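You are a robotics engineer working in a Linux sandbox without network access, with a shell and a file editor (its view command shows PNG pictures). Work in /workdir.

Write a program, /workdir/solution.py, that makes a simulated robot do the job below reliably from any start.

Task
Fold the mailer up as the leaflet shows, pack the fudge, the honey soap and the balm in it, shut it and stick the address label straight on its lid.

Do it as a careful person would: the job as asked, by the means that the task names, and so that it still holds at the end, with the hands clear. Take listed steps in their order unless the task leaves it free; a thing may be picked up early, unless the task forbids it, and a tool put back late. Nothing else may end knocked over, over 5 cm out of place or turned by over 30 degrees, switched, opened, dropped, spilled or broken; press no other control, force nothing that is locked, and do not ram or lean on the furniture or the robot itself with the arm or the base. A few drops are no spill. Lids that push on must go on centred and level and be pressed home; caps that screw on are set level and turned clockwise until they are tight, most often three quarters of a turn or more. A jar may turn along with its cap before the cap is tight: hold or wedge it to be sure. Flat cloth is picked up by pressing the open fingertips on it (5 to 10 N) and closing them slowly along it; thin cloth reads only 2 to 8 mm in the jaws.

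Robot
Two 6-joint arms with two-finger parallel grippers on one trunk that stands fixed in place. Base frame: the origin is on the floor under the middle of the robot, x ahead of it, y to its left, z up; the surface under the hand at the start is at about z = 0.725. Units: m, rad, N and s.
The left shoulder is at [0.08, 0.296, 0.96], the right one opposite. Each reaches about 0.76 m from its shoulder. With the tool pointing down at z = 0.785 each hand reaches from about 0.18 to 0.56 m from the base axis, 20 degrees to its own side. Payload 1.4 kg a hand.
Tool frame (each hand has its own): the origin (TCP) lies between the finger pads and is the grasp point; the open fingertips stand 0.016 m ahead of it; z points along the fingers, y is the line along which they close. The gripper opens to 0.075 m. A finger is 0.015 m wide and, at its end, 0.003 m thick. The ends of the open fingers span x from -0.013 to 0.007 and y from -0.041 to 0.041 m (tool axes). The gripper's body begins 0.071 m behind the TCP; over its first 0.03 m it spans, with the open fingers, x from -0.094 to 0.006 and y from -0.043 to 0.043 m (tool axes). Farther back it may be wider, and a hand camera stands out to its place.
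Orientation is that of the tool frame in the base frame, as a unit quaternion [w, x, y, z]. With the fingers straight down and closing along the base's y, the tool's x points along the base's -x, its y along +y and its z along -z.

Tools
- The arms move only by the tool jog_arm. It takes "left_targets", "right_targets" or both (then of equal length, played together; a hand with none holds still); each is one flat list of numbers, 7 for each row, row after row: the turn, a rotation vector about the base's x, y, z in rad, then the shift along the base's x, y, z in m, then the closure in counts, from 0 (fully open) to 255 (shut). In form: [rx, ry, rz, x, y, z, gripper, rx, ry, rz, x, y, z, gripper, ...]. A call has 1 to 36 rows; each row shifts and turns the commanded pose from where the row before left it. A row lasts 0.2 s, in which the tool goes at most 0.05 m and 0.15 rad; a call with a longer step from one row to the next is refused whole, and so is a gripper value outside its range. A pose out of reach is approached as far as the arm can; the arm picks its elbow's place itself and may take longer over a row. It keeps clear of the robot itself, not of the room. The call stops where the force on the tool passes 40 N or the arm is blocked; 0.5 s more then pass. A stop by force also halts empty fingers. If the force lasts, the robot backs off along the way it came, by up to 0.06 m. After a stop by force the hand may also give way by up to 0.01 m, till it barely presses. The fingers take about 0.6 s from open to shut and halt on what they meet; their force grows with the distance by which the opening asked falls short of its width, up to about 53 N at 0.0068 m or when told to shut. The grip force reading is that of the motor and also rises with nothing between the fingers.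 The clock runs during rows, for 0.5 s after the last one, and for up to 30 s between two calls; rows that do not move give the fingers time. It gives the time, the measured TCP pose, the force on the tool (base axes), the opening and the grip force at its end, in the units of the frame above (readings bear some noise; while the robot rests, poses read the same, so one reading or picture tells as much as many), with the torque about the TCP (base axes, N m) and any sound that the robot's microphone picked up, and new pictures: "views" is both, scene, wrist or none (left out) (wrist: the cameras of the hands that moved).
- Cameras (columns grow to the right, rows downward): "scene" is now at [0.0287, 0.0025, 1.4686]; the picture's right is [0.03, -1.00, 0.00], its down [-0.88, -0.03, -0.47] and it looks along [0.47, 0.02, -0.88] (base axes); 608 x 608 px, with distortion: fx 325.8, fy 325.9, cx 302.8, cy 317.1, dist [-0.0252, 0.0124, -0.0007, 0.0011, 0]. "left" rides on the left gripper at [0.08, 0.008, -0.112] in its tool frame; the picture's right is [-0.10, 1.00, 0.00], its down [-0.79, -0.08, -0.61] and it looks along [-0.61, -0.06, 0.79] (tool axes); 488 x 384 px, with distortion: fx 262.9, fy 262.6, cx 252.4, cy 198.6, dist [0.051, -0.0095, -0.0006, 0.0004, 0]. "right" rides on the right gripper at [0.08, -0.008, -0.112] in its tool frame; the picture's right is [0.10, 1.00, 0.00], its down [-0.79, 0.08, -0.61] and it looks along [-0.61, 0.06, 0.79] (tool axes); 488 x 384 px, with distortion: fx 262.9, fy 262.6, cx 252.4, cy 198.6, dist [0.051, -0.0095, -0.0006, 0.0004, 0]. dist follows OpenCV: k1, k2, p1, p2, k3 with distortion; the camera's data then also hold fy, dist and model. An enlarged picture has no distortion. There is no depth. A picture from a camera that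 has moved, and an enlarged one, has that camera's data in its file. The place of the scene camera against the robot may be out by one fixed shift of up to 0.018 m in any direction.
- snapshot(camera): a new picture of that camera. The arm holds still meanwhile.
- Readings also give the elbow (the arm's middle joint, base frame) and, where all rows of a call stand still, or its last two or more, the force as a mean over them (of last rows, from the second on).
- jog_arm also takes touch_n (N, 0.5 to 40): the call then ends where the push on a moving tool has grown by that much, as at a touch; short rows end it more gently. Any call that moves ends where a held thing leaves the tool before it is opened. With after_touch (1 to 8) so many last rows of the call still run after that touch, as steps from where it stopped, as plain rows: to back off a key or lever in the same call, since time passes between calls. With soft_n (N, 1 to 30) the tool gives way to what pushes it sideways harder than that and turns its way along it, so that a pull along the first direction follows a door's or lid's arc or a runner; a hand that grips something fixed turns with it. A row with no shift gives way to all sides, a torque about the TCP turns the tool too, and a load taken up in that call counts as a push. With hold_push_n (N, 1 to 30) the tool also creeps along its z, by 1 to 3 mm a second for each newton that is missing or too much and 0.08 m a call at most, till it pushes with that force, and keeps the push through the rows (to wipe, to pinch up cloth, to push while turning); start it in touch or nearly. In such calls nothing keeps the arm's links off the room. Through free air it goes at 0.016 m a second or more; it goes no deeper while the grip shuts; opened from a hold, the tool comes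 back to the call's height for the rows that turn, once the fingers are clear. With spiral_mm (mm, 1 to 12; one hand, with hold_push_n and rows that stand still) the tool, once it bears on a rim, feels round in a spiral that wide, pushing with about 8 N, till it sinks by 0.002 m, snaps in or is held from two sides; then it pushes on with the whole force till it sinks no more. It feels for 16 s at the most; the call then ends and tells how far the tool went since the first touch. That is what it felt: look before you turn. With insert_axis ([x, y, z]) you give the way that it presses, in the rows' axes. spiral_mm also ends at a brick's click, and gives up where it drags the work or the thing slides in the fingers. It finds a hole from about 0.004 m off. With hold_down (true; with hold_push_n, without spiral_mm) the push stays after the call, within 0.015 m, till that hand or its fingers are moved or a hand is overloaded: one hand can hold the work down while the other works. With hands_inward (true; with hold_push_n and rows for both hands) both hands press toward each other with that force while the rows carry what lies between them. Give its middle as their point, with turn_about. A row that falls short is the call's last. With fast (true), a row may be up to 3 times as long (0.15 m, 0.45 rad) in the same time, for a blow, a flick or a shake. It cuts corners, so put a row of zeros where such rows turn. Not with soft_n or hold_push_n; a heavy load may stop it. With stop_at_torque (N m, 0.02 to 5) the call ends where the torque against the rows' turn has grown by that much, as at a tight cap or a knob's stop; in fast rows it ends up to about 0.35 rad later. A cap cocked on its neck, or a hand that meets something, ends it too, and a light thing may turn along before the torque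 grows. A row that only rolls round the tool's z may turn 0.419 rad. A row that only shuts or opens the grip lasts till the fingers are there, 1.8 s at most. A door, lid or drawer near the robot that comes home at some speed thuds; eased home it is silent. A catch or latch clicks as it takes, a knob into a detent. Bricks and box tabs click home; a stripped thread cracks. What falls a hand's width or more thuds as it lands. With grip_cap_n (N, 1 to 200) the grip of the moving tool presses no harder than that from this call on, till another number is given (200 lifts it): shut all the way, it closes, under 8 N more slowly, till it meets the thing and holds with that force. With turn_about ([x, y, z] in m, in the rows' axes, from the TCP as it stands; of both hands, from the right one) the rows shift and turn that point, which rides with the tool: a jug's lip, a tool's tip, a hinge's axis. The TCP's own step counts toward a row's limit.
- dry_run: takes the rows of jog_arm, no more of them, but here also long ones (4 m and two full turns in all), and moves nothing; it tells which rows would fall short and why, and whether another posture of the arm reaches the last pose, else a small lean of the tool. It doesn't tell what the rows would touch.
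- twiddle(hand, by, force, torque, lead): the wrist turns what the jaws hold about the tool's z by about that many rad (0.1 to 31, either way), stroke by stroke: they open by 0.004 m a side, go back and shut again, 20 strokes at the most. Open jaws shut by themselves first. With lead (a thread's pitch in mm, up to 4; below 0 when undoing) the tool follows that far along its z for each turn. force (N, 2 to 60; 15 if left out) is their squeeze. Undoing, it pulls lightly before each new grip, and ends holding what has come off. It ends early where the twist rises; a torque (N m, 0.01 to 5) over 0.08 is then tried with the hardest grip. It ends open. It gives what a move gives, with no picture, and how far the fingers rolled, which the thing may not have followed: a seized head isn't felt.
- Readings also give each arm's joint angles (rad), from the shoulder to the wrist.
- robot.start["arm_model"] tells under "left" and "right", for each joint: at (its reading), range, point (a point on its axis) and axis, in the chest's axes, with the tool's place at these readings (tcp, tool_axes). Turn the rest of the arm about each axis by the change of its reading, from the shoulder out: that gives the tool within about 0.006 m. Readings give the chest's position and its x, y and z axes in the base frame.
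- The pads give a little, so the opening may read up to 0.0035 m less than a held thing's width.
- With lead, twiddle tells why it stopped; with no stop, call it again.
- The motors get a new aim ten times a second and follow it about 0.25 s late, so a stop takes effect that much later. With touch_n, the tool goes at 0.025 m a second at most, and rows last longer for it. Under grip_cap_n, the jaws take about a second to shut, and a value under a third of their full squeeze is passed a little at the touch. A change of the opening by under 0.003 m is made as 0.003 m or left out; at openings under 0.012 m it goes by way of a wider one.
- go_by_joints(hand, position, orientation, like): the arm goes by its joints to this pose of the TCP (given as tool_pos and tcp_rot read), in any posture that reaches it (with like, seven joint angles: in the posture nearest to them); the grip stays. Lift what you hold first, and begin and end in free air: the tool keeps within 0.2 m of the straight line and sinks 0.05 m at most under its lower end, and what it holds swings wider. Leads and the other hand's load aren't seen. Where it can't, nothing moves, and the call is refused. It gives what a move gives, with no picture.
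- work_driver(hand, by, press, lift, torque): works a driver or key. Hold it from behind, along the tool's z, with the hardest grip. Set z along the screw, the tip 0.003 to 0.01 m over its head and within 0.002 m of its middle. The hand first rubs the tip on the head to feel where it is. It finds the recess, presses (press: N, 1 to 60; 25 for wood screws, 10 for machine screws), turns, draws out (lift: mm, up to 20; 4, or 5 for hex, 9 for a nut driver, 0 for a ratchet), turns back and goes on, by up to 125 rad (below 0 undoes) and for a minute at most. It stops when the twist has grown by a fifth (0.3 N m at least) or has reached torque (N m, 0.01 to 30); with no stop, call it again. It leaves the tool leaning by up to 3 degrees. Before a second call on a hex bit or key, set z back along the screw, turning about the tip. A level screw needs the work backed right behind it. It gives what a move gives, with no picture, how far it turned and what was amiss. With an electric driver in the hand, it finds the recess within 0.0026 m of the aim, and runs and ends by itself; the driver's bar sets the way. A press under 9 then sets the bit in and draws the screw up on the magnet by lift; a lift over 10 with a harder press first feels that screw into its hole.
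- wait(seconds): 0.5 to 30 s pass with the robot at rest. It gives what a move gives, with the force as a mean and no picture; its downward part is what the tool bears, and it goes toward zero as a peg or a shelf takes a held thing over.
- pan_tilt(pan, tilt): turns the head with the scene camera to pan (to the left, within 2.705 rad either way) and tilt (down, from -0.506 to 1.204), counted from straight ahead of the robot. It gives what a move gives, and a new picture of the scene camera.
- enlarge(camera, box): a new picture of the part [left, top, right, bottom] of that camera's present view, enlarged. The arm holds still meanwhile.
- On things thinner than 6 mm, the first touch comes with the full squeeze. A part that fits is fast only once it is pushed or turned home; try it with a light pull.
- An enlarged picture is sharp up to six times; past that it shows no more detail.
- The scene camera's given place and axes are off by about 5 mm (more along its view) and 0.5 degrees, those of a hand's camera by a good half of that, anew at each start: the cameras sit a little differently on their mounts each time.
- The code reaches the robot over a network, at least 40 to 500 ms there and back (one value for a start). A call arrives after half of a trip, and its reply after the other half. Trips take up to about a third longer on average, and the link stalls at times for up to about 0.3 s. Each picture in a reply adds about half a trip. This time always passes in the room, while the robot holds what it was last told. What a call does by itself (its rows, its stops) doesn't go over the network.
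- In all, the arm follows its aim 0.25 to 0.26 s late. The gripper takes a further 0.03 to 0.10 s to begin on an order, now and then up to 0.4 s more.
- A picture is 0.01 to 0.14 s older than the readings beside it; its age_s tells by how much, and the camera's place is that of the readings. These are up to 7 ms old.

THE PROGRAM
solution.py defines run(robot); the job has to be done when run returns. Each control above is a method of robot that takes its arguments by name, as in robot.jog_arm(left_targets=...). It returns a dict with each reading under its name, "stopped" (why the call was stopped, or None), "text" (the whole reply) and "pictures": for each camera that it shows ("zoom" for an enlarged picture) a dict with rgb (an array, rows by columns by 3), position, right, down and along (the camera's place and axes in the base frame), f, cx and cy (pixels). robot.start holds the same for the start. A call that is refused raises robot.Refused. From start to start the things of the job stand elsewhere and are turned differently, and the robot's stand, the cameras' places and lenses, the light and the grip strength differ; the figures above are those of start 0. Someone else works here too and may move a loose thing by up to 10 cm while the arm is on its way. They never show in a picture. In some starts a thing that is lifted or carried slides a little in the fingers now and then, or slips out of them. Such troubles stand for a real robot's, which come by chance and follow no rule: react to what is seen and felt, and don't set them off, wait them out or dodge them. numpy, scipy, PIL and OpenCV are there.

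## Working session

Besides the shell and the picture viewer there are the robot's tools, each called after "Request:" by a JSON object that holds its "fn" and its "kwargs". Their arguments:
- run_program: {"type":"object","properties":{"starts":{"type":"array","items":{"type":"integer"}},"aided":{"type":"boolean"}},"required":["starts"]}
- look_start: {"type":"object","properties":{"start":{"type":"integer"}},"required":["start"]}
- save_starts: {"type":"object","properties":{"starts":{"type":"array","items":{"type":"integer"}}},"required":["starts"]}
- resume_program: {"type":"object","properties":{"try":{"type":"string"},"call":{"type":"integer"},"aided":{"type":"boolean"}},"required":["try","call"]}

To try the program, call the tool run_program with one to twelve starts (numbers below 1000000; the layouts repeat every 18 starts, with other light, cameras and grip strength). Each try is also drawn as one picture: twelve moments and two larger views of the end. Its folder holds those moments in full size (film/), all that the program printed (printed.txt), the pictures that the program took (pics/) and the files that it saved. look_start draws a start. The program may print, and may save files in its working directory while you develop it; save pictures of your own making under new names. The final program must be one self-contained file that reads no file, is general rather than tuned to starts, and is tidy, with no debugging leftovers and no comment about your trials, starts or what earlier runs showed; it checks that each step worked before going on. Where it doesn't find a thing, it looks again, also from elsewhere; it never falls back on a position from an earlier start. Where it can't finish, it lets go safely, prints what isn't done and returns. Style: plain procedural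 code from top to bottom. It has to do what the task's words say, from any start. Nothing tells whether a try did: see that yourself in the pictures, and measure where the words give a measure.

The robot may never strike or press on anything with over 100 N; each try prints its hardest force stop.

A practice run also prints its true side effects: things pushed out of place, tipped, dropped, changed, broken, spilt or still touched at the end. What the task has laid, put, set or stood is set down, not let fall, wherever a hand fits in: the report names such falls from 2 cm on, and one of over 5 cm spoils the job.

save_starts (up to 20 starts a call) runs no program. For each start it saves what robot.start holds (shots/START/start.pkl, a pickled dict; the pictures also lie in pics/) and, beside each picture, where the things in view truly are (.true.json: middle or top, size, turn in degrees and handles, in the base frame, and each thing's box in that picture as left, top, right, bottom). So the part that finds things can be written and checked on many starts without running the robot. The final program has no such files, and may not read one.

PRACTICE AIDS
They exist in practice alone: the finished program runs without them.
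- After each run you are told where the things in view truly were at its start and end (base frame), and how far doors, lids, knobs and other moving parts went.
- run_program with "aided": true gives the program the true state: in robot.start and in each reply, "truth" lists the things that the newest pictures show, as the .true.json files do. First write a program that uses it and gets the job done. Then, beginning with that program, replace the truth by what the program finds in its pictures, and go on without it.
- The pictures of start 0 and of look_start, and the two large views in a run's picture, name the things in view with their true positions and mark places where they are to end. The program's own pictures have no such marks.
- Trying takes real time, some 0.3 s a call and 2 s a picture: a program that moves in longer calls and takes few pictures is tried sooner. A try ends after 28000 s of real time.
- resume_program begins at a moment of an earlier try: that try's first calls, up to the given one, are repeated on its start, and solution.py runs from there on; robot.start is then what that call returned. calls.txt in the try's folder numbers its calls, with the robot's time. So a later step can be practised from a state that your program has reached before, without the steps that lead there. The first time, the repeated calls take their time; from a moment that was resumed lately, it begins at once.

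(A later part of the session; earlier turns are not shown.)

```bash
cd /workdir && cat src/10_base.py src/20_arm.py
```

```text
"""Fold a roll-end mailer, pack it, shut it and label it.

Poses are 4x4 matrices. Lengths are in millimetres and angles in degrees, except at the robot's interface.
The mailer's frame lies under the middle of its floor: u towards the lid, v to the left, w up.
"""
import re

import cv2
import numpy as np
from scipy.ndimage import map_coordinates

SIDES = ("left", "right")
SIGN = {"left": 1, "right": -1}
OTHER = {"left": "right", "right": "left"}
TABLE = 725.0
TIP = 16.0
OPEN = 75.0
JOINTS = [0, 1, 3, 4, 5, 6]
STIFFNESS = np.array([500, 500, 350, 18, 13, 11.0])
X, Y, Z = np.eye(3)
S = {}


class Failed(Exception):
    """A step did not work and cannot be made good."""


# ---------------------------------------------------------------- geometry

def vec(*a):
    return np.array(a, float)


def unit(v):
    v = np.asarray(v, float)
    return v / np.linalg.norm(v, axis=-1, keepdims=True)


def rodrigues(w):
    return cv2.Rodrigues(np.asarray(w, float))[0]


def rotvec(R):
    w = 0.5 * vec(R[2, 1] - R[1, 2], R[0, 2] - R[2, 0], R[1, 0] - R[0, 1])
    s, c = np.linalg.norm(w), 0.5 * (R[0, 0] + R[1, 1] + R[2, 2] - 1)
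    if s < 1e-6:
        return w if c > 0 else cv2.Rodrigues(np.ascontiguousarray(R[:3, :3]))[0].ravel()
    return w * np.arctan2(s, c) / s


def pose(R=None, p=(0, 0, 0)):
    T = np.eye(4)
    if R is not None:
        T[:3, :3] = R[:3, :3]
    T[:3, 3] = p
    return T


def shift(*p):
    return pose(None, p if len(p) == 3 else p[0])


def turn(axis, degrees, about=(0, 0, 0)):
    R = rodrigues(unit(axis) * np.radians(degrees))
    return pose(R, about - R @ np.asarray(about, float))


def twist(x):
    return pose(rodrigues(x[:3]), x[3:6])


def inv(T):
    return pose(T[:3, :3].T, -T[:3, :3].T @ T[:3, 3])


def apply(T, points):
    return np.asarray(points, float) @ T[:3, :3].T + T[:3, 3]


def squared_up(R):
    u, _, vt = np.linalg.svd(np.asarray(R, float))
    return u @ vt


def blend(A, B, s):
    R = rodrigues(s * rotvec(B[:3, :3] @ A[:3, :3].T)) @ A[:3, :3]
    return pose(R, A[:3, 3] + s * (B[:3, 3] - A[:3, 3]))


def gap(A, B):
    """Distance (mm) and angle (degrees) between two poses."""
    return np.linalg.norm(A[:3, 3] - B[:3, 3]), np.degrees(np.linalg.norm(rotvec(A[:3, :3] @ B[:3, :3].T)))


def heading(T):
    return np.degrees(np.arctan2(T[1, 0], T[0, 0]))


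def wrap(degrees, period=360.0):
    return (degrees + period / 2) % period - period / 2


def hand(p, yaw=0.0, pitch=0.0, roll=0.0):
    """Pose of the fingertips at p. With no angles they point down and the hand's camera is on the -x side.

    yaw turns the hand about the vertical, pitch swings the tips away from the camera's side,
    roll swings them to the hand's left.
    """
    down = pose(np.diag([-1.0, 1.0, -1.0]))
    return shift(p) @ turn(Z, yaw) @ turn(Y, -pitch) @ turn(X, roll) @ down


def gauss_newton(residuals, x, steps, rounds=6):
    """Least squares with numeric derivatives; returns the solution and its normal matrix."""
    x = np.array(x, float)
    for _ in range(rounds):
        r = residuals(x)
        J = np.stack([(residuals(x + d) - r) / s for d, s in zip(np.diag(steps), steps)], 1)
        x -= np.linalg.solve(J.T @ J, J.T @ r)
    return x, J.T @ J


# ---------------------------------------------------------------- arms

def read_arm(start, side):
    """Kinematic model of an arm. Its tool point is the middle of the fingertips."""
    m = start["arm_model"][side]
    chest = 1e3 * np.array(start["chest position"])
    tcp = pose(squared_up(np.array(m["tool_axes"]).T), 1e3 * np.array(m["tcp"]) + chest)
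    arm = {"at": np.array(m["at"])[JOINTS], "range": np.array(m["range"])[JOINTS],
           "point": 1e3 * np.array(m["point"])[JOINTS] + chest, "axis": unit(np.array(m["axis"])[JOINTS]),
           "tip": tcp @ shift(0, 0, TIP), "error": np.zeros(18), "views": [], "width": OPEN, "lost": False}
    arm["eye"] = inv(arm["tip"]) @ given_camera(start["pictures"][side])
    arm["aim"] = np.array(start[side + "_joint angles"])[JOINTS]
    arm["sent"] = read_tcp(start, side)
    return arm


def read_tcp(reply, side):
    w, *v = reply[side + "_tcp_rot"]
    n = np.linalg.norm(v)
    return pose(rodrigues(np.array(v) / n * 2 * np.arctan2(n, w)), 1e3 * np.array(reply[side + "_tool_pos"]))


def chain(arm, q):
    """Fingertip pose, joint points and joint axes of the nominal arm."""
    R, t, points, axes = np.eye(3), np.zeros(3), [], []
    for point, axis, angle in zip(arm["point"], arm["axis"], q - arm["at"]):
        points.append(R @ point + t)
        axes.append(R @ axis)
        R = R @ rodrigues(axis * angle)
        t = points[-1] - R @ point
    return pose(R, t) @ arm["tip"], np.array(points), np.array(axes)


def mount(arm, error):
    return shift(arm["point"][0]) @ twist(error[6:12]) @ shift(-arm["point"][0])


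def true_tip(arm, q, error=None):
    error = arm["error"] if error is None else error
    return mount(arm, error) @ chain(arm, q + error[:6])[0]


def true_eye(arm, q, error=None):
    error = arm["error"] if error is None else error
    return true_tip(arm, q, error) @ arm["eye"] @ twist(error[12:])


def solve(arm, T, q=None):
    """Joint readings that truly bring the fingertips to T, and how far (mm) they fall short."""
    offset = arm["error"][:6]
    goal = inv(mount(arm, arm["error"])) @ T
    q = np.array(arm["aim"] if q is None else q)
    low, high = arm["range"].T + [[0.02], [-0.02]]
    for _ in range(40):
        now, points, axes = chain(arm, q + offset)
        e = np.r_[goal[:3, 3] - now[:3, 3], 150 * rotvec(goal[:3, :3] @ now[:3, :3].T)]
        if np.linalg.norm(e) < 0.02:
            break
        J = np.vstack([np.cross(axes, now[:3, 3] - points).T, 150 * axes.T])
        step = J.T @ np.linalg.solve(J @ J.T + 25 * np.eye(6), e)
        q = np.clip(q + step * min(1, 0.4 / np.abs(step).max()), low, high)
    return q, np.linalg.norm(e)


def joints(side):
    return np.array(S["reply"][side + "_joint angles"])[JOINTS]


def tip(side):
    """Where the fingertips truly are."""
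    return true_tip(S[side], joints(side))


def aim(side):
    """Where the fingertips were last told to be."""
    return true_tip(S[side], S[side]["aim"])


def opening(side):
    return 1e3 * S["reply"][side + "_gripper_width"]


def force(side):
    return np.array(S["reply"][side + "_contact_force"])


def posture(side, T):
    """Joint readings for a pose, in the arm's usual posture; None where it is out of reach."""
    q, short = solve(S[side], T, S[side]["at"])
    return q if short < 0.5 else None


def waypoints(side, path, speed):
    """Cuts a path into rows of (joint readings, opening).

    Its items are poses (reached in a straight line), joint readings, openings, or pairs of a place and an opening.
    """
    arm = S[side]
    T, width, q, rows = aim(side), arm["width"], arm["aim"], []
    for item in path:
        place, goal_width = item if isinstance(item, tuple) else (T, item) if np.isscalar(item) else (item, width)
        by_joints, start = place.ndim == 1, q
        goal = true_tip(arm, place) if by_joints else place
        far, angle = gap(T, goal)
        if by_joints:
            passed = [true_tip(arm, start + s * (place - start)) for s in np.linspace(0, 1, 9)]
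            far, angle = 8 * np.max([gap(A, B) for A, B in zip(passed, passed[1:])], 0)
        count = max(1, int(np.ceil(max(far / (0.2 * speed), angle / min(8.0, 0.2 * speed), abs(goal_width - width) / 25) - 1e-3)))
        for s in np.arange(1, count + 1) / count:
            q, short = (start + s * (place - start), 0) if by_joints else solve(arm, blend(T, goal, s), q)
            if short > 8:
                raise Failed(f"the {side} hand cannot reach {np.round(goal[:3, 3])}")
            rows.append((q, width + (goal_width - width) * s))
        T, width = goal, goal_width
    return rows


def move(paths, speed=150.0, settle=0, views=None, **options):
    """Plays a path for one hand or both ({side: path}); the shorter one is stretched to end with the other."""
    plans = {side: waypoints(side, path, speed) for side, path in paths.items()}
    count = max(len(rows) for rows in plans.values())
    for side, rows in plans.items():
        knots = np.array([np.r_[S[side]["aim"], S[side]["width"]]] + [np.r_[q, width] for q, width in rows])
        at = np.r_[np.arange(1, count + 1) * len(rows) / count, [len(rows)] * settle]
        plans[side] = np.stack([np.interp(at, np.arange(len(knots)), column) for column in knots.T], 1)
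    total = count + settle
    size = int(np.ceil(total / np.ceil(total / 36)))
    for first in range(0, total, size):
        call, sent = dict(options), {}
        for side, rows in plans.items():
            call[side + "_targets"], sent[side] = targets(side, rows[first:first + size])
        if views and first + size >= total:
            call["views"] = views
        S["reply"] = S["robot"].jog_arm(**call)
        if S["reply"]["stopped"] or any("out of reach" in key for key in S["reply"]):
            for side in SIDES:
                if side in plans or S["reply"]["stopped"]:
                    take_stock(side, sent.get(side))
            break
    return S["reply"]


def targets(side, rows):
    """The robot's relative rows for these joint readings and openings, and the commanded poses they pass."""
    arm, flat = S[side], []
    sent = [arm["sent"]]
    for row in rows:
        T = chain(arm, row[:6])[0] @ shift(0, 0, -TIP)
        w, d = rotvec(T[:3, :3] @ arm["sent"][:3, :3].T), (T[:3, 3] - arm["sent"][:3, 3]) / 1e3
        w, d = w * min(1, 0.149 / (np.linalg.norm(w) + 1e-9)), d * min(1, 0.0498 / (np.linalg.norm(d) + 1e-9))
        arm["sent"] = pose(rodrigues(w) @ arm["sent"][:3, :3], arm["sent"][:3, 3] + 1e3 * d)
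        arm["aim"], arm["width"] = row[:6], row[6]
        flat += [*map(float, w), *map(float, d), float(np.clip(255 * (1 - row[6] / OPEN), 0, 255))]
        sent.append(arm["sent"])
    return flat, sent


def take_stock(side, sent):
    """After a stop the robot's command lies on the last row's line, as far along as the hand got, or at the hand."""
    arm, why = S[side], S["reply"]["stopped"] or ""
    T = chain(arm, joints(side))[0] @ shift(0, 0, -TIP)
    row = re.search(r"row (\d+)", why)
    if sent and row and "row's line" in why:
        A, B = sent[int(row[1]) - 1:][:2]
        d = B[:3, 3] - A[:3, 3]
        T = blend(A, B, (T[:3, 3] - A[:3, 3]) @ d / (d @ d) if d @ d > 0.01 else 0)
    arm["sent"], arm["lost"] = T, True
    arm["aim"] = solve(dict(arm, error=np.zeros(18)), T @ shift(0, 0, TIP), joints(side))[0]


def go(side, *path, **options):
    return move({side: path}, **options)


def travel(goals, width=None):
    """Goes through free air by the joints ({side: pose}). After a stop, the robot is told the goal outright as well."""
    postures = {side: posture(side, goal) for side, goal in goals.items()}
    for side, q in postures.items():
        if q is None:
            raise Failed(f"the {side} hand cannot reach {np.round(goals[side][:3, 3])}")
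    move({side: [(q, S[side]["width"] if width is None else width)] for side, q in postures.items()}, speed=220, settle=1)
    for side, q in postures.items():
        if S[side]["lost"]:
            T = chain(S[side], q)[0] @ shift(0, 0, -TIP)
            w = rotvec(T)
            half = np.linalg.norm(w) / 2
            S["reply"] = S["robot"].go_by_joints(hand=side, position=(T[:3, 3] / 1e3).tolist(), like=np.insert(q, 2, 0.0).tolist(),
                                                 orientation=np.r_[np.cos(half), np.sin(half) * unit(w)].tolist())
            S[side].update(aim=q, sent=T, lost=False)
```

```bash
cd /workdir && cat src/30_cam.py src/35_model.py src/40_blank.py src/45_track.py src/50_start.py
```

```text
# ---------------------------------------------------------------- cameras

def given_camera(picture):
    axes = np.stack([picture["right"], picture["down"], picture["along"]], 1)
    return pose(squared_up(axes), 1e3 * np.array(picture["position"]))


def view_of(picture, camera):
    """A picture with its lens, the best known pose of its camera and a measure of yellowness."""
    rgb = picture["rgb"][..., :3].astype(np.float32)
    view = {"rgb": rgb, "camera": camera, "f": vec(picture["f"], picture.get("fy") or picture["f"]),
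            "centre": vec(picture["cx"], picture["cy"]), "dist": picture.get("dist"),
            "yellow": (np.minimum(rgb[..., 0], rgb[..., 1]) - rgb[..., 2]) / (rgb.sum(-1) + 20)}
    if camera == "scene":
        view["pose"] = S["scene"] @ given_camera(picture)
    else:
        view["joints"] = joints(camera)
        view["pose"] = true_eye(S[camera], view["joints"])
    return view


def snapshot(camera):
    return view_of(S["robot"].snapshot(camera=camera)["pictures"][camera], camera)


def close_up(points, margin=10.0):
    """An enlarged scene picture that holds these points."""
    spots = project(S["overview"], points)
    middle, half = (spots.max(0) + spots.min(0)) / 2, max(51, (spots.max(0) - spots.min(0)).max() / 2 + margin)
    size = S["overview"]["rgb"].shape[0]
    half = min(half, size / 2 - 1)
    middle = np.clip(middle, half, size - 1 - half)
    box = [int(v) for v in (*(middle - half), *(middle + half))]
    return view_of(S["robot"].enlarge(camera="scene", box=box)["pictures"]["zoom"], "scene")


def project(view, points, camera_pose=None):
    c = apply(inv(view["pose"] if camera_pose is None else camera_pose), points)
    depth = np.maximum(c[..., 2], 1.0)
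    x, y = c[..., 0] / depth, c[..., 1] / depth
    if view["dist"] is not None:
        k1, k2, p1, p2, k3 = view["dist"]
        r2 = np.minimum(x * x + y * y, 3.0)
        k = 1 + r2 * (k1 + r2 * (k2 + r2 * k3))
        x, y = x * k + 2 * p1 * x * y + p2 * (r2 + 2 * x * x), y * k + p1 * (r2 + 2 * y * y) + 2 * p2 * x * y
    return np.stack([x, y], -1) * view["f"] + view["centre"]


def sample(image, spots, order=1):
    return map_coordinates(image, [spots[..., 1], spots[..., 0]], order=order, mode="constant")


def from_above(view, image, frame, xs, ys):
    """The image as it lies on the x-y plane of a frame: rows go with xs, columns with ys."""
    x, y = np.meshgrid(xs, ys, indexing="ij")
    spots = project(view, apply(frame, np.stack([x, y, 0 * x], -1))).astype(np.float32)
    return cv2.remap(image, spots[..., 0], spots[..., 1], cv2.INTER_LINEAR)


def unhidden(view):
    """1 where the picture shows the room, 0 at its rim and behind the shut fingers of its own hand."""
    mask = np.zeros(view["rgb"].shape[:2], np.uint8)
    mask[3:-3, 3:-3] = 1
    if view["camera"] != "scene":
        own = [(235, 148), (210, 200), (165, 250), (160, 275), (90, 285), (90, 384), (445, 384), (445, 285),
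               (345, 270), (335, 240), (290, 195), (270, 148)]
        cv2.fillPoly(mask, [np.array(own)], 0)
    return mask


# ---------------------------------------------------------------- the mailer's panels and creases

CARD = 3.0
HALF_PANELS = {  # parent, crease's axis, a point on it, outline of the left half or left panel on the flat blank
    "floor": (None, Y, (0, 0), [(-56.5, 0), (-56.5, 93.4), (56.5, 93.4), (56.5, 0)]),
    "front": ("floor", Y, (-56.5, 0), [(-108.2, 0), (-111.3, 7.4), (-118.7, 10.5), (-118.7, 90.3), (-56.5, 90.3), (-56.5, 0)]),
    "back": ("floor", -Y, (56.5, 0), [(56.5, 0), (56.5, 90.3), (119.06, 90.3), (119.06, 0)]),
    "lid": ("back", -Y, (119.06, 0), [(119.06, 0), (119.06, 83.6), (228.6, 83.6), (228.6, 0)]),
    "tuck": ("lid", -Y, (228.6, 0), [(228.6, 0), (228.6, 77.6), (266, 77.6), (275, 75.2), (282.8, 68), (286, 60), (286, 0)]),
    "front ear": ("front", X, (0, 89.85), [(-116.9, 89.85), (-115, 117.8), (-101.8, 142.3), (-63.6, 142.3), (-59.8, 138.6), (-59.8, 89.85)]),
    "back ear": ("back", X, (0, 89.85), [(59.8, 89.85), (59.8, 138.6), (63.6, 142.3), (101.8, 142.3), (115, 117.8), (116.9, 89.85)]),
    "wing": ("lid", X, (0, 82.1), [(122, 82.1), (126.6, 99.2), (133.8, 109.6), (143.9, 119), (156, 127.8), (169.2, 136.3),
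                                   (203.8, 136.3), (223.2, 82.1)]),
    "outer": ("floor", X, (0, 93.4), [(-57.9, 93.4), (-57.9, 156.3), (57.9, 156.3), (57.9, 93.4)]),
    "top": ("outer", X, (0, 156.3), [(-53.8, 156.3), (-53.8, 163.1), (53.8, 163.1), (53.8, 156.3)]),
    "inner": ("top", X, (0, 163.1), [(-53.6, 163.1), (-50.9, 224), (50.9, 224), (53.6, 163.1)]),
}


def build_panels():
    panels = {}
    for name, (parent, axis, (u, v), half) in HALF_PANELS.items():
        half = np.array(half, float)
        if v == 0:
            panels[name] = (parent, axis, vec(u, 0, CARD / 2), np.vstack([half, half[-2:0:-1] * [1, -1]]))
        for side in SIDES if v else ():
            above = parent if parent in panels else f"{side} {parent}"
            panels[f"{side} {name}"] = (above, SIGN[side] * axis, vec(0, SIGN[side] * v, CARD / 2), (half * [1, SIGN[side]])[::SIGN[side]])
    return panels


PANELS = build_panels()


def panel_pose(name, angles):
    """Carries points of a panel from the flat blank to their place in the mailer's frame."""
    parent, axis, point, _ = PANELS[name]
    return np.eye(4) if parent is None else panel_pose(parent, angles) @ turn(axis, angles.get(name, 0.0), point)


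# ---------------------------------------------------------------- the flat blank, and calibration against it

RIM = [  # free edges of the left half, clockwise as seen from above
    [(-118.7, 10.5), (-118.7, 90.3)],
    [(-116.9, 90.3), (-115.0, 117.8), (-101.8, 142.3), (-63.6, 142.3), (-59.8, 138.6)],
    [(-57.9, 145), (-57.9, 157)],
    [(-53.8, 158), (-50.9, 224.0), (-42, 224.0)], [(-18, 224.0), (18, 224.0)], [(42, 224.0), (50.9, 224.0), (53.8, 158)],
    [(57.9, 157), (57.9, 145)],
    [(59.8, 138.6), (63.6, 142.3), (101.8, 142.3), (115.3, 117.8), (116.8, 95)],
    [(126.6, 99.2), (133.8, 109.6), (143.9, 119), (156, 127.8), (169.2, 136.3), (203.8, 136.3), (222.7, 83.6)],
    [(231, 77.6), (266, 77.6), (275, 75.2), (282.8, 68), (286, 60), (286, 0)],
]
SLOTS = [[(u, 84.6), (u + 24, 84.6), (u + 24, 89.4), (u, 89.4), (u, 84.6)] for u in (-42, 18)]


def edge_points(lines, spacing=3.0):
    """Points along the edges of both halves of the blank's top face, with their outward normals."""
    points, normals = [], []
    for line in lines:
        for a, b in zip(np.array(line[:-1], float), np.array(line[1:], float)):
            count = max(1, int(np.linalg.norm(b - a) / spacing))
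            du, dv = unit(b - a)
            for u, v in a + np.outer((np.arange(count) + 0.5) / count, b - a):
                points += [(u, v, CARD), (u, -v, CARD)]
                normals += [(-dv, du, 0), (-dv, -du, 0)]
    return np.array(points), np.array(normals)


def find_edges(view, points, normals, tangents, reach, camera_pose=None):
    """Looks across each model edge for the step from card to background.

    Gives the spots found, the edges' normals in the picture and which of them were found.
    """
    spots = project(view, points, camera_pose)
    along = unit(project(view, points + tangents, camera_pose) - spots + 1e-9)
    across = np.stack([-along[:, 1], along[:, 0]], 1)
    across *= np.sign(((project(view, points + normals, camera_pose) - spots) * across).sum(1))[:, None]
    s = np.arange(-reach - 2, reach + 2.01, 0.5)
    lines = spots[:, None] + across[:, None] * s[None, :, None]
    warmth = sample(view["rgb"][..., 0] - view["rgb"][..., 2], lines)
    yellow, free = sample(view["yellow"], lines), sample(unhidden(view), lines, 0)
    step, s = warmth[:, 2:-6] - warmth[:, 6:-2], s[4:-4]
    valid = step * (yellow[:, :-8] > 0.15) * (yellow[:, 8:] < 0.1) * free[:, :-8] * free[:, 8:]
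    best = (np.minimum(valid, 60) * np.exp(-0.5 * (s / reach) ** 2) if reach > 6 else valid).argmax(1)
    each, inner = np.arange(len(best)), np.clip(best, 1, len(s) - 2)
    a, b, c = (step[each, inner + k] for k in (-1, 0, 1))
    offset = s[inner] + 0.5 * np.clip(0.5 * (a - c) / np.minimum(a - 2 * b + c, -1e-3), -1, 1)
    return spots + across * offset[:, None], across, (valid[each, best] > 15) & (best == inner)


def locate_camera(view, blank, reaches=(40, 30, 20, 12, 8, 5, 3, 3)):
    """The camera's pose from the outline of the flat blank, with its weight matrix; None if it does not fit."""
    points, normals = edge_points(RIM + SLOTS)
    points, normals = apply(blank, points), normals @ blank[:3, :3].T
    tangents, T = np.cross(normals, Z), view["pose"]
    for reach in reaches:
        spots, across, found = find_edges(view, points, normals, tangents, reach, T)
        if found.sum() < 60:
            return None
        stiff = vec(55, 55, 55, 0.3, 0.3, 0.3) * reach if reach > 6 else np.full(6, 1e-3)
        for _ in range(3):
            def miss(x):
                return ((project(view, points[found], T @ twist(x)) - spots[found]) * across[found]).sum(1)
            r = miss(np.zeros(6))
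            weight = 1 / np.sqrt(1 + (r / max(0.5, (reach - 2) / 4)) ** 2)
            x, H = gauss_newton(lambda x: np.r_[weight * miss(x), stiff * x], np.zeros(6), [1e-5] * 3 + [1e-2] * 3, 1)
            T = T @ twist(x)
    return (T, H) if np.mean(np.abs(r) < 1.0) > 0.75 else None


def blank_mask(us, vs):
    half = np.array([p for line in RIM for p in line])
    outline = np.vstack([half, half[::-1] * [1, -1]])
    mask = np.zeros((len(us), len(vs)), np.float32)
    cells = np.stack([(outline[:, 1] - vs[0]) / (vs[1] - vs[0]), (outline[:, 0] - us[0]) / (us[1] - us[0])], 1)
    cv2.fillPoly(mask, [np.round(cells * 16).astype(np.int32)], 1.0, shift=4)
    return mask


def search_blank(view):
    """The flat blank's pose on the table, by trying its shape in every direction; None if it is not in sight."""
    us, vs = np.arange(-150, 316, 4.0), np.arange(-256, 257, 4.0)
    shape = 2 * blank_mask(us, vs) - 1
    card = (view["yellow"] > 0.17).astype(np.float32)
    xs = np.arange(-600, 601, 4.0)
    best = (0.0, None)
    for angle in range(-90, 91, 3):
        frame = shift(400, 0, TABLE) @ turn(Z, angle)
        score = cv2.matchTemplate(from_above(view, card, frame @ shift(0, 0, CARD), xs, xs), shape, cv2.TM_CCORR)
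        i, j = np.unravel_index(score.argmax(), score.shape)
        if score[i, j] > best[0]:
            best = (score[i, j], frame @ shift(xs[i] - us[0], xs[j] - vs[0], 0))
    return best[1] if best[0] > 0.6 * (shape > 0).sum() else None


def fit_arm(side):
    """Joint offsets, mount error and camera error that explain the hand camera's views of the blank."""
    arm = S[side]
    spread = np.r_[[0.04] * 6, [0.012] * 3, 25, 25, 6, [0.005] * 3, [2.5] * 3]
    slack = np.diag([0.002] * 3 + [0.6] * 3) ** 2
    weights = [np.linalg.inv(np.linalg.cholesky(2 * np.linalg.inv(H) + slack)) for _, _, H in arm["views"]]

    def misses(error):
        deltas = [inv(T) @ true_eye(arm, q, error) for q, T, _ in arm["views"]]
        return np.array([W @ np.r_[rotvec(D), D[:3, 3]] for W, D in zip(weights, deltas)])

    trust = np.ones((len(weights), 1))
    for _ in range(3):
        arm["error"], _ = gauss_newton(lambda e: np.r_[(trust * misses(e)).ravel(), e / spread], arm["error"], spread * 1e-3, 2)
        sizes = np.linalg.norm(misses(arm["error"]), axis=1, keepdims=True)
        trust = 1 / np.sqrt(1 + (sizes / 5) ** 2)
    return sizes.ravel()


# ---------------------------------------------------------------- following the mailer as it is folded

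def rim_samples(outline, spacing=5.0):
    """Points along a panel's outline on both faces, with the outline's direction at each."""
    points, tangents = [], []
    for a, b in zip(outline, np.roll(outline, -1, 0)):
        count = int(np.linalg.norm(b - a) / spacing)
        for k in range(count):
            points += [(*(a + (b - a) * (k + 0.5) / count), w) for w in (0.0, CARD)]
            tangents += [(*unit(b - a), 0.0)] * 2
    return np.array(points), np.array(tangents)


RIMS = {name: rim_samples(panel[3]) for name, panel in PANELS.items()}


def corners(name, box, angles):
    outline = PANELS[name][3]
    return apply(box @ panel_pose(name, angles), [(*p, w) for w in (0.0, CARD) for p in outline])


def silhouette(view, box, angles):
    mask = np.zeros(view["yellow"].shape, np.uint8)
    for name in PANELS:
        hull = cv2.convexHull(np.clip(project(view, corners(name, box, angles)), -4000, 4000).astype(np.float32))
        cv2.fillConvexPoly(mask, np.round(hull * 16).astype(np.int32), 1, shift=4)
    return mask


def placed_rims(box, angles):
    poses = {name: box @ panel_pose(name, angles) for name in PANELS}
    points = np.vstack([apply(poses[name], RIMS[name][0]) for name in PANELS])
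    tangents = np.vstack([RIMS[name][1] @ poses[name][:3, :3].T for name in PANELS])
    middles = np.vstack([[apply(poses[name], RIMS[name][0].mean(0))] * len(RIMS[name][0]) for name in PANELS])
    return points, tangents, unit(points - middles)


def fit_mailer(view, box, angles, loose, reaches=(30, 20, 12, 8, 5, 3, 3)):
    """The pose, and the crease angles named in loose (with their spreads), that match the card's silhouette.

    Also gives the share of the silhouette that was found where it should be.
    """
    names = list(loose)
    spread = np.r_[20, 20, 8, [loose[name] for name in names]]

    def state(x):
        return box @ shift(x[0], x[1], 0) @ turn(Z, x[2]), {**angles, **{n: angles.get(n, 0.0) + d for n, d in zip(names, x[3:])}}

    x = np.zeros(len(spread))
    for reach in reaches:
        points, tangents, outward = placed_rims(*state(x))
        spots, across, found = find_edges(view, points, outward, tangents, reach)
        model = project(view, points)
        rim = (sample(silhouette(view, *state(x)), model + 2.0 * across, 0) == 0) & (sample(unhidden(view), model, 0) == 1)
        found &= rim

        def miss(x):
            return ((project(view, placed_rims(*state(x))[0][found]) - spots[found]) * across[found]).sum(1)

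        for _ in range(2):
            scale = max(0.7, (reach - 2) / 4)
            weight = 0.4 / scale / np.sqrt(1 + (miss(x) / scale) ** 2)
            x, _ = gauss_newton(lambda x: np.r_[weight * miss(x), x / spread], x, np.full(len(x), 0.01), 1)
    return (*state(x), (np.abs(miss(x)) < 1.5).sum() / max(1, rim.sum()))


def look_at_mailer(**loose):
    """Updates the mailer's pose and creases from the scene camera."""
    view = close_up(np.vstack([corners(name, S["box"], S["angles"]) for name in PANELS]), 12)
    spreads = {name: 8.0 for name, angle in S["angles"].items() if angle}
    S["box"], S["angles"], share = fit_mailer(view, S["box"], S["angles"], {**spreads, **loose})
    return share


def park_pose(side):
    return hand((300, SIGN[side] * 480, 980), yaw=SIGN[side] * 20)


def park(*sides):
    travel({side: park_pose(side) for side in sides})


def begin(robot):
    S.clear()
    S.update(robot=robot, reply=robot.start, scene=np.eye(4))
    for side in SIDES:
        S[side] = read_arm(robot.start, side)
    move({side: [(park_pose(side), 0.0)] for side in SIDES}, speed=220)
    S["overview"] = snapshot("scene")
    blank = search_blank(S["overview"])
    if blank is None:
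        raise Failed("the flat mailer was not found")
    view = close_up(apply(blank, edge_points(RIM)[0]), 15)
    T, H = locate_camera(view, blank, (20, 12, 8, 5, 3, 3))
    S["scene"] = T @ inv(view["pose"])
    S["overview"]["pose"] = T
    S["box"], S["angles"] = blank, {}


def calibration_poses(side):
    arm, sign = S[side], SIGN[side]
    wanted = [(0, 0, 0), (-60, 0, 0), (-110, 0, 0), (-90, 0, 35), (-40, -30, 0), (0, 0, -45), (0, 30, 0),
              (0, 0, 40), (50, 0, -35), (70, 0, 0), (40, -25, 0), (0, 15, -20)]
    poses, q = [], arm["aim"]
    for yaw, pitch, roll in wanted:
        for far in (260, 300, 220, 340):
            T = hand((0, 0, 0), sign * yaw, pitch, sign * roll)
            eye = T @ arm["eye"]
            look = eye[:3, :3] @ unit((0, -0.25, 1))
            T = shift(apply(S["box"], (20, sign * 30, 0)) - far * look - eye[:3, 3]) @ T
            if T[2, 3] > TABLE + 100 and solve(arm, T, arm["at"])[1] < 0.1:
                poses.append(T)
                break
    return poses


def calibrate(side):
    arm = S[side]
    for T in calibration_poses(side):
        reply = go(side, T, speed=220, settle=1, views="wrist")
        view = view_of(reply["pictures"][side], side)
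        found = locate_camera(view, S["box"])
        if found:
            arm["views"].append((view["joints"], *found))
            sizes = fit_arm(side)
    print(side, len(arm["views"]), np.round(sizes, 1), np.round(np.degrees(arm["error"][:9]), 2), np.round(arm["error"][9:12], 1), np.round(arm["error"][15:], 1))  #D
    park(side)
```

```bash
cd /workdir && cat src/60_handling.py src/75_lid.py dev/devtools.py dev/build.py
```

```text
# ---------------------------------------------------------------- ways of handling card

FINGERS = np.array([(x, y * np.interp(h, (0, 15, 28, 42, 58), (3, 5, 8, 13, 19)), -h) for h in range(0, 60, 2) for y in (-1, 1)
                    for x in np.linspace(7, -4 - 0.97 * h, 8)])


def pause(seconds):
    S["reply"] = S["robot"].wait(seconds=seconds)


def up(height, T):
    return shift(0, 0, height) @ T


def here(side):
    """The fingertips' place in the mailer's frame."""
    return apply(inv(S["box"]), tip(side)[:3, 3])


def on(name, angle, point):
    """Where a point given on the flat blank lies in the mailer's frame, when its panel is folded by this angle."""
    return apply(panel_pose(name, {**S["angles"], name: angle}), point)


def from_side(side, p, behind, above, spin=0.0):
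    """The hand reaching in to p from its own side, its wrist swung by these angles towards the lid and upwards."""
    sign = SIGN[side]
    return S["box"] @ hand(p, -sign * behind, 0, -sign * (90 - above)) @ turn(Z, sign * spin)


def touching(name, angle, point, T):
    """The shut hand, turned as T, with its tips at a point of a folded panel and backed off till it only touches the outside."""
    panel = S["box"] @ panel_pose(name, {**S["angles"], name: angle})
    T = pose(T, apply(panel, (*point, CARD / 2)))
    p = apply(inv(panel) @ T, FINGERS)
    outline = PANELS[name][3].astype(np.float32)
    over = np.array([cv2.pointPolygonTest(outline, (float(u), float(v)), False) >= 0 for u, v, _ in p])
    return shift(-panel[:3, 2] * np.max(p[over, 2])) @ T


def reached(side, T):
    q, short = solve(S[side], T, joints(side))
    if short > 8:
        raise Failed(f"the {side} hand cannot reach {np.round(T[:3, 3])}")
    return q


def lead(side, T, width=None, steady=False, **options):
    """Goes to a pose against a load, ahead of it by as much as the soft joints are now behind.

    With steady, the other hand, which holds the mailer, makes up for what it has given way.
    """
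    other = OTHER[side]
    paths = {side: [(reached(side, T) + S[side]["aim"] - joints(side), S[side]["width"] if width is None else width)]}
    if steady:
        paths[other] = [S[other]["aim"] + S["steady"]["joints"] - joints(other)]
    return move(paths, **{"speed": 80, **options})


def relax(side, *path):
    """Takes the load off both hands after a steadied push."""
    move({side: path, OTHER[side]: [S["steady"]["aim"]] * len(path)}, speed=60)


def loaded(side, T, push, point=(0, 0, 0)):
    """Joint aims that make the soft arm rest at T while a point of the hand pushes with this force (N)."""
    q = reached(side, T)
    now, points, axes = chain(S[side], q)
    return q + np.cross(axes, (apply(now, point) - points) / 1e3) @ push / STIFFNESS


def bear_down(side, spot, load, aside=0.0):
    """From a place without load just above a spot, presses down on it with about this force, and with another aside."""
    free = force(side)[2]
    go(side, loaded(side, up(-load / 12, spot), aside - 0.8 * load * Z), speed=40, settle=2)
    for _ in range(4):
        missing = load - (force(side)[2] - free)
        if abs(missing) < 1.5 + 0.1 * load:
            break
        go(side, up(-np.clip(missing / 4, -2, 3), aim(side)), speed=20, settle=2)


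def hold(side, spot, load, aside=0.0):
    """Presses the shut fingers on a spot of the mailer, which follows them as far as they slide."""
    travel({side: up(80, spot)}, 0.0)
    go(side, up(6, spot), settle=1)
    bear_down(side, spot, load, aside)
    S["box"] = shift((tip(side) - spot)[:3, 3] * (1, 1, 0)) @ S["box"]


def ease_off(*sides, rise=60):
    """Lets the arms' springs relax and lifts the hands."""
    move({side: [up(2, tip(side)), up(10, tip(side))] for side in sides}, speed=50)
    move({side: [up(rise, aim(side))] for side in sides}, speed=200)


def drag(goal, spots):
    """Slides the mailer over the table under the fingertips of both hands."""
    travel({side: up(90, S["box"] @ spots[side]) for side in SIDES}, 0.0)
    move({side: [up(6, S["box"] @ spots[side])] for side in SIDES}, settle=1)
    for side in SIDES:
        bear_down(side, S["box"] @ spots[side], 9)
    carry = goal @ inv(S["box"])
    ends = {side: carry @ tip(side) for side in SIDES}
    for _ in range(3):
        move({side: [shift((ends[side] - tip(side))[:3, 3] * (1, 1, 0)) @ aim(side)] for side in SIDES}, speed=60, settle=1)
    ease_off(*SIDES)
    S["box"] = blend(S["box"], goal, 0.85)


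def take_handle(side):
    """Pinches the raised front wall, stands it upright and holds the mailer down by it."""
    def grip(angle):
        return S["box"] @ turn(Y, angle - 90, (-56.5, 0, CARD / 2)) @ hand((-56.5, SIGN[side] * 38, 27), -SIGN[side] * 90, 33)

    G = grip(S["angles"]["front"])
    travel({side: up(40, G @ shift(0, 0, -45))}, 36.0)
    go(side, G @ shift(0, 0, -45), G, speed=100, settle=1)
    go(side, 0.0, settle=3, grip_cap_n=200)
    go(side, grip(90), speed=40, settle=1)
    S["angles"]["front"] = 90.0
    bear_down(side, grip(90), 10)
    look_at_mailer()
    S["handle"] = inv(S["box"]) @ tip(side)
    st("handle", side); show(); print(opening(side))  #D


def take_side_wall(side, pitch=8, goal=None):
    """Pinches a finished side wall, moves the mailer by it if asked to, and holds it down."""
    grip = hand((-22, SIGN[side] * 88.5, 34), 0, pitch)
    G = S["box"] @ grip
    travel({side: up(30, G @ shift(0, 0, -50))}, 34.0)
    go(side, G @ shift(0, 0, -50), G, speed=100, settle=1)
    go(side, 0.0, settle=3, grip_cap_n=25)
    if goal is not None:
        go(side, up(8, G), up(8, goal @ grip), goal @ grip, speed=80, settle=1)
        S["box"] = goal
    bear_down(side, S["box"] @ grip, 12)
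    look_at_mailer()
    S["handle"] = inv(S["box"]) @ tip(side)
    S["steady"] = {"joints": joints(side), "aim": S[side]["aim"]}
    st("wall", side); show(); print(opening(side))  #D


def leave_handle(side):
    go(side, tip(side), speed=40)
    go(side, 28.0, settle=1, grip_cap_n=200)
    go(side, aim(side) @ shift(0, 0, -50), up(50, aim(side) @ shift(0, 0, -60)), speed=150)
    S["angles"]["front"] = 86.0
    park(side)
    look_at_mailer()


def across(p, pitch, side):
    """The hand at p with one finger ahead of the other, leaning towards the robot."""
    return S["box"] @ shift(p) @ turn(Y, -pitch) @ turn(X, -SIGN[side] * 33) @ hand((0, 0, 0), SIGN[side] * -90)


def on_lid(name, point, **angles):
    return apply(panel_pose(name, {**S["angles"], **angles}), point)


def fold_tuck(side):
    """Pinches the tuck flap and bends it forward, then pushes it on past a right angle with one finger."""
    def at(lid, tuck, r, w=CARD / 2):
        return on_lid("tuck", (228.6 + r, SIGN[side] * 35, w), lid=lid, tuck=tuck)

    def pushing(lid, tuck):
        return across(at(lid, tuck, 46, 0), 50, side) @ shift(0, -SIGN[side] * 20, 0)

    back, lid, tuck = (S["angles"].get(name, 0.0) for name in ("back", "lid", "tuck"))
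    G = across(at(lid, tuck, 32), max(15.0, back + lid + tuck - 90), side)
    travel({side: G @ shift(0, 0, -60)}, 60.0)
    go(side, G, speed=100, settle=1)
    st("around", side)  #D
    go(side, 0.0, settle=3, grip_cap_n=200)
    st("pinched", side)  #D
    for lid, tuck in ((-26, 45), (-26, 65), (-28, 88)):
        lead(side, across(at(lid, tuck, 35), back + lid + tuck - 90, side))
        st(tuck, side)  #D
    go(side, (across(at(-26, 80, 35, -4), 50, side) @ shift(0, -SIGN[side] * 20, 0), 40.0), pushing(-22, 74), speed=60)
    st("open", side)  #D
    for tuck in (90, 104, 116, 124):
        lead(side, pushing(-20, tuck), settle=1)
        st(tuck, side)  #D
    pause(4)
    go(side, pushing(-20, 95), pushing(-20, 65), pushing(-20, 65) @ shift(0, 0, -60), speed=80)
    park(side)
    S["angles"].update(lid=-20.0, tuck=72.0)
    look_at_mailer(lid=15, tuck=15)
    show(); truth()  #D


def fold_wing(side):
    """One finger pushes the wing round, the other ends behind the lid, and they squeeze it far over."""
    sign, rest = SIGN[side], S["angles"]["lid"]

    def funnel(angle, ahead, above, give, slack=0.0):
        a, b = np.radians((angle, ahead))
        v, n = 42 * np.cos(a) + 2 * np.sin(a), 42 * np.sin(a) - 2 * np.cos(a)
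        width = slack + (48.0 if angle < 100 else (n + 1.5) * np.cos(b) - (v - 1.5) * np.sin(b))
        lid = S["box"] @ panel_pose("lid", {**S["angles"], "lid": rest + give})
        T = lid @ shift(173, sign * (82.1 + v), CARD / 2 + n) @ turn(X, sign * ahead) @ hand((0, 0, 0), -sign * above, 0, -sign * 90)
        return T @ shift(0, sign * width / 2, 0), float(width)

    behind = funnel(-30, 25, 38, 0)[0]
    travel({side: up(40, behind @ shift(0, 0, -60))}, 48.0)
    go(side, behind @ shift(0, 0, -60), behind, speed=100, settle=1)
    st("behind", side)  #D
    for state in ((15, 25, 38, 8), (40, 25, 35, 12), (65, 25, 30, 12), (90, 22, 20, 10), (112, 14, 12, 8), (130, 8, 6, 6), (145, 5, 6, 5),
                  (158, 5, 6, 5), (158, 5, 6, 5)):
        lead(side, *funnel(*state), steady=True, settle=1)
        st(state, side); print(opening(side))  #D
    pause(4)
    relax(side, funnel(130, 8, 6, 5, 5), funnel(105, 16, 12, 5, 8), funnel(80, 25, 25, 5))
    go(side, up(40, aim(side) @ shift(0, 0, -70)))
    park(side)
    S["angles"][f"{side} wing"] = 90.0
    look_at_mailer(lid=15)
    show(); truth()  #D


# ---------------------------------------------------------------- DEV ONLY
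import pickle, base64, zlib
np.set_printoptions(precision=1, suppress=True, linewidth=220)
class Counting:
    def __init__(self, robot, n): self.r, self.n, self.start, self.Refused, self.truth = robot, n, robot.start, robot.Refused, {}
    def __getattr__(self, name):
        def f(**kw):
            self.n += 1
            out = getattr(self.r, name)(**kw)
            if out.get("truth"): self.truth.update({t["name"]: t for t in out["truth"]}); self.fresh = {t["name"]: t for t in out["truth"]}
            if out.get("stopped"): print("   [stop]", self.n, str(out["stopped"])[:150])
            for k, v in out.items():
                if "out of reach" in k: print("   [SHORT]", self.n, k[:5], v[:150])
            if name in ("jog_arm", "wait"):
                for line in out["text"].split("\n"):
                    if not re.match(r"t:|left[_ ]|right[_ ]|chest|head pan|stops so far|stopped|truth|picture", line) and line.strip(): print("   [note]", self.n, line[:160])
            return out
        return f
def mark(name):
    st = {k: v for k, v in S.items() if k != "robot"}
    st["reply"] = {k: v for k, v in st["reply"].items() if k != "pictures"}
    st["overview"] = dict(st["overview"], rgb=np.zeros((608, 608, 0)), yellow=None)
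    pickle.dump((S["robot"].n, st), open(f"state_{name}.pkl", "wb"))
    print("MARK", name, "call", S["robot"].n, "t", S["reply"]["t"])
def restore(robot):
    n, st = pickle.loads(zlib.decompress(base64.b64decode(STATE)))
    S.clear(); S.update(st); S["robot"] = Counting(robot, n)
SHORT = {"front wall": "F", "back wall": "B", "lid": "L", "tuck flap": "T", "front ear": "fe", "back ear": "be", "outer wall": "o", "wall top": "t", "inner wall": "i", "lid wing": "w"}
def truth(tag="", look=True):
    if look:
        close_up(apply(S["box"], [(-130, -200, 0), (-130, 200, 0), (200, 200, 150), (200, -200, 150)]))
    out = []
    for n, t in sorted(getattr(S["robot"], "fresh", {}).items()):
        if "now" in t:
            n = n[7:]; pre = ""
            for sd in SIDES:
                if n.startswith(sd): pre = sd[0].upper(); n = n[len(sd) + 1:]
            if abs(t["now"]) > 0.6: out.append(f"{pre}{SHORT.get(n, n)}={t['now']:.0f}")
        elif n == "mailer": out.insert(0, f"box{[round(1e3 * c) for c in t['centre']]},{t['yaw']:.0f},{t['tilt']}")
    print("T", S["robot"].n, tag, " ".join(out))
def rep(side, tag=""):
    B = inv(S["box"])
    print(" ", S["robot"].n, tag, side, "tip", (B @ tip(side))[:3, 3], "aim", (B @ aim(side))[:3, 3], "F", B[:3, :3] @ force(side), "w", round(opening(side), 1))

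def show(tag=""):
    B = S["box"]
    print("  SEEN", tag, B[:2, 3], round(heading(B), 1), {k: round(v) for k, v in S["angles"].items() if abs(v) > 0.5})
def overlay(name, view=None):
    view = view or close_up(np.vstack([corners(n, S["box"], S["angles"]) for n in PANELS]), 12)
    im = view["rgb"].astype(np.uint8).copy()
    for n in PANELS:
        c = project(view, corners(n, S["box"], S["angles"])); k = len(c) // 2
        cv2.polylines(im, [np.round(c[k:] * 16).astype(np.int32)], True, (255, 0, 0), 1, cv2.LINE_AA, 4)
    cv2.imwrite(name + ".png", im[..., ::-1])
def photo(name, camera=None):
    v = snapshot(camera) if camera else close_up(apply(S["box"], [(-130, -170, 0), (-130, 170, 0), (120, 170, 150), (120, -170, 150)]))
    cv2.imwrite(name + ".png", v["rgb"].astype(np.uint8)[..., ::-1])
def side_hand(p, az, el, spin=0): return hand(p, -az, 0, -(90 - el)) @ turn(Z, spin)
def shove(name, to, yaw_to):
    snapshot("scene"); t = S["robot"].fresh[name]
    p = vec(1e3 * t["centre"][0] + 21, 1e3 * t["centre"][1] - 1.5, TABLE + 4)
    yaw = wrap(t["yaw"], 180)
    pitch = next(a for a in (0, 10, 20, 30, 40) if posture("left", hand(p + 70 * Z, yaw, a)) is not None)
    G, D = hand(p, yaw, pitch), hand((*to, TABLE + 5), yaw_to, pitch)
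    travel({"left": shift(0, 0, 70) @ G}, OPEN); go("left", G, 62.0, settle=1); go("left", 0.0, grip_cap_n=6)
    for _ in range(3): print("  grip", S["reply"]["t"], opening("left"), S["reply"]["left_gripper_force"]); pause(0.5)
    go("left", shift(0, 0, 35) @ G, shift(0, 0, 35) @ D, D, settle=1); print(opening("left"), S["reply"]["left_gripper_force"])
    go("left", 65.0, shift(0, 0, 70) @ D, grip_cap_n=200)
def st(t, *sides):
    B = inv(S["box"])
    print("  ", t, *[f"{s[0].upper()} {(B @ tip(s))[:3, 3]} aim{(B @ aim(s))[:3, 3]} F{B[:3, :3] @ force(s)}" for s in sides], end=" "); truth()
def wz(name, side, box=(190, 110, 310, 200)):
    im = S["robot"].enlarge(camera=side, box=list(box))["pictures"]["zoom"]["rgb"]
    cv2.imwrite(name + ".png", im[..., :3][..., ::-1])
def zoom(name, *pts, margin=10):
    v = close_up(apply(S["box"], pts), margin)
    cv2.imwrite(name + ".png", v["rgb"].astype(np.uint8)[..., ::-1])
#!/usr/bin/env python3
"""build.py EXPERIMENT [RUN MARK]  -> solution.py"""
import os,sys,glob,pickle,zlib,base64
src=''.join(open(f).read() for f in sorted(glob.glob('/workdir/src/*.py')))
if sys.argv[1]=='final': open('/workdir/solution.py','w').write(''.join(l for l in src.splitlines(True) if not l.rstrip().endswith('#D')));sys.exit()
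src+=open('/workdir/dev/devtools.py').read()
if len(sys.argv)>2:
    d=glob.glob(f'/workdir/runs/{sys.argv[2]}*')[0]
    b=open(f'{d}/state_{sys.argv[3]}.pkl','rb').read()
    src+='STATE=%r\n'%base64.b64encode(zlib.compress(b));print('resume',d.split('/')[-1],'call',pickle.loads(b)[0])
src+='V=%s\n'%os.environ.get('V','None')
src+=open(f'/workdir/dev/{sys.argv[1]}.py').read()
compile(src,'s','exec')
open('/workdir/solution.py','w').write(src)
```

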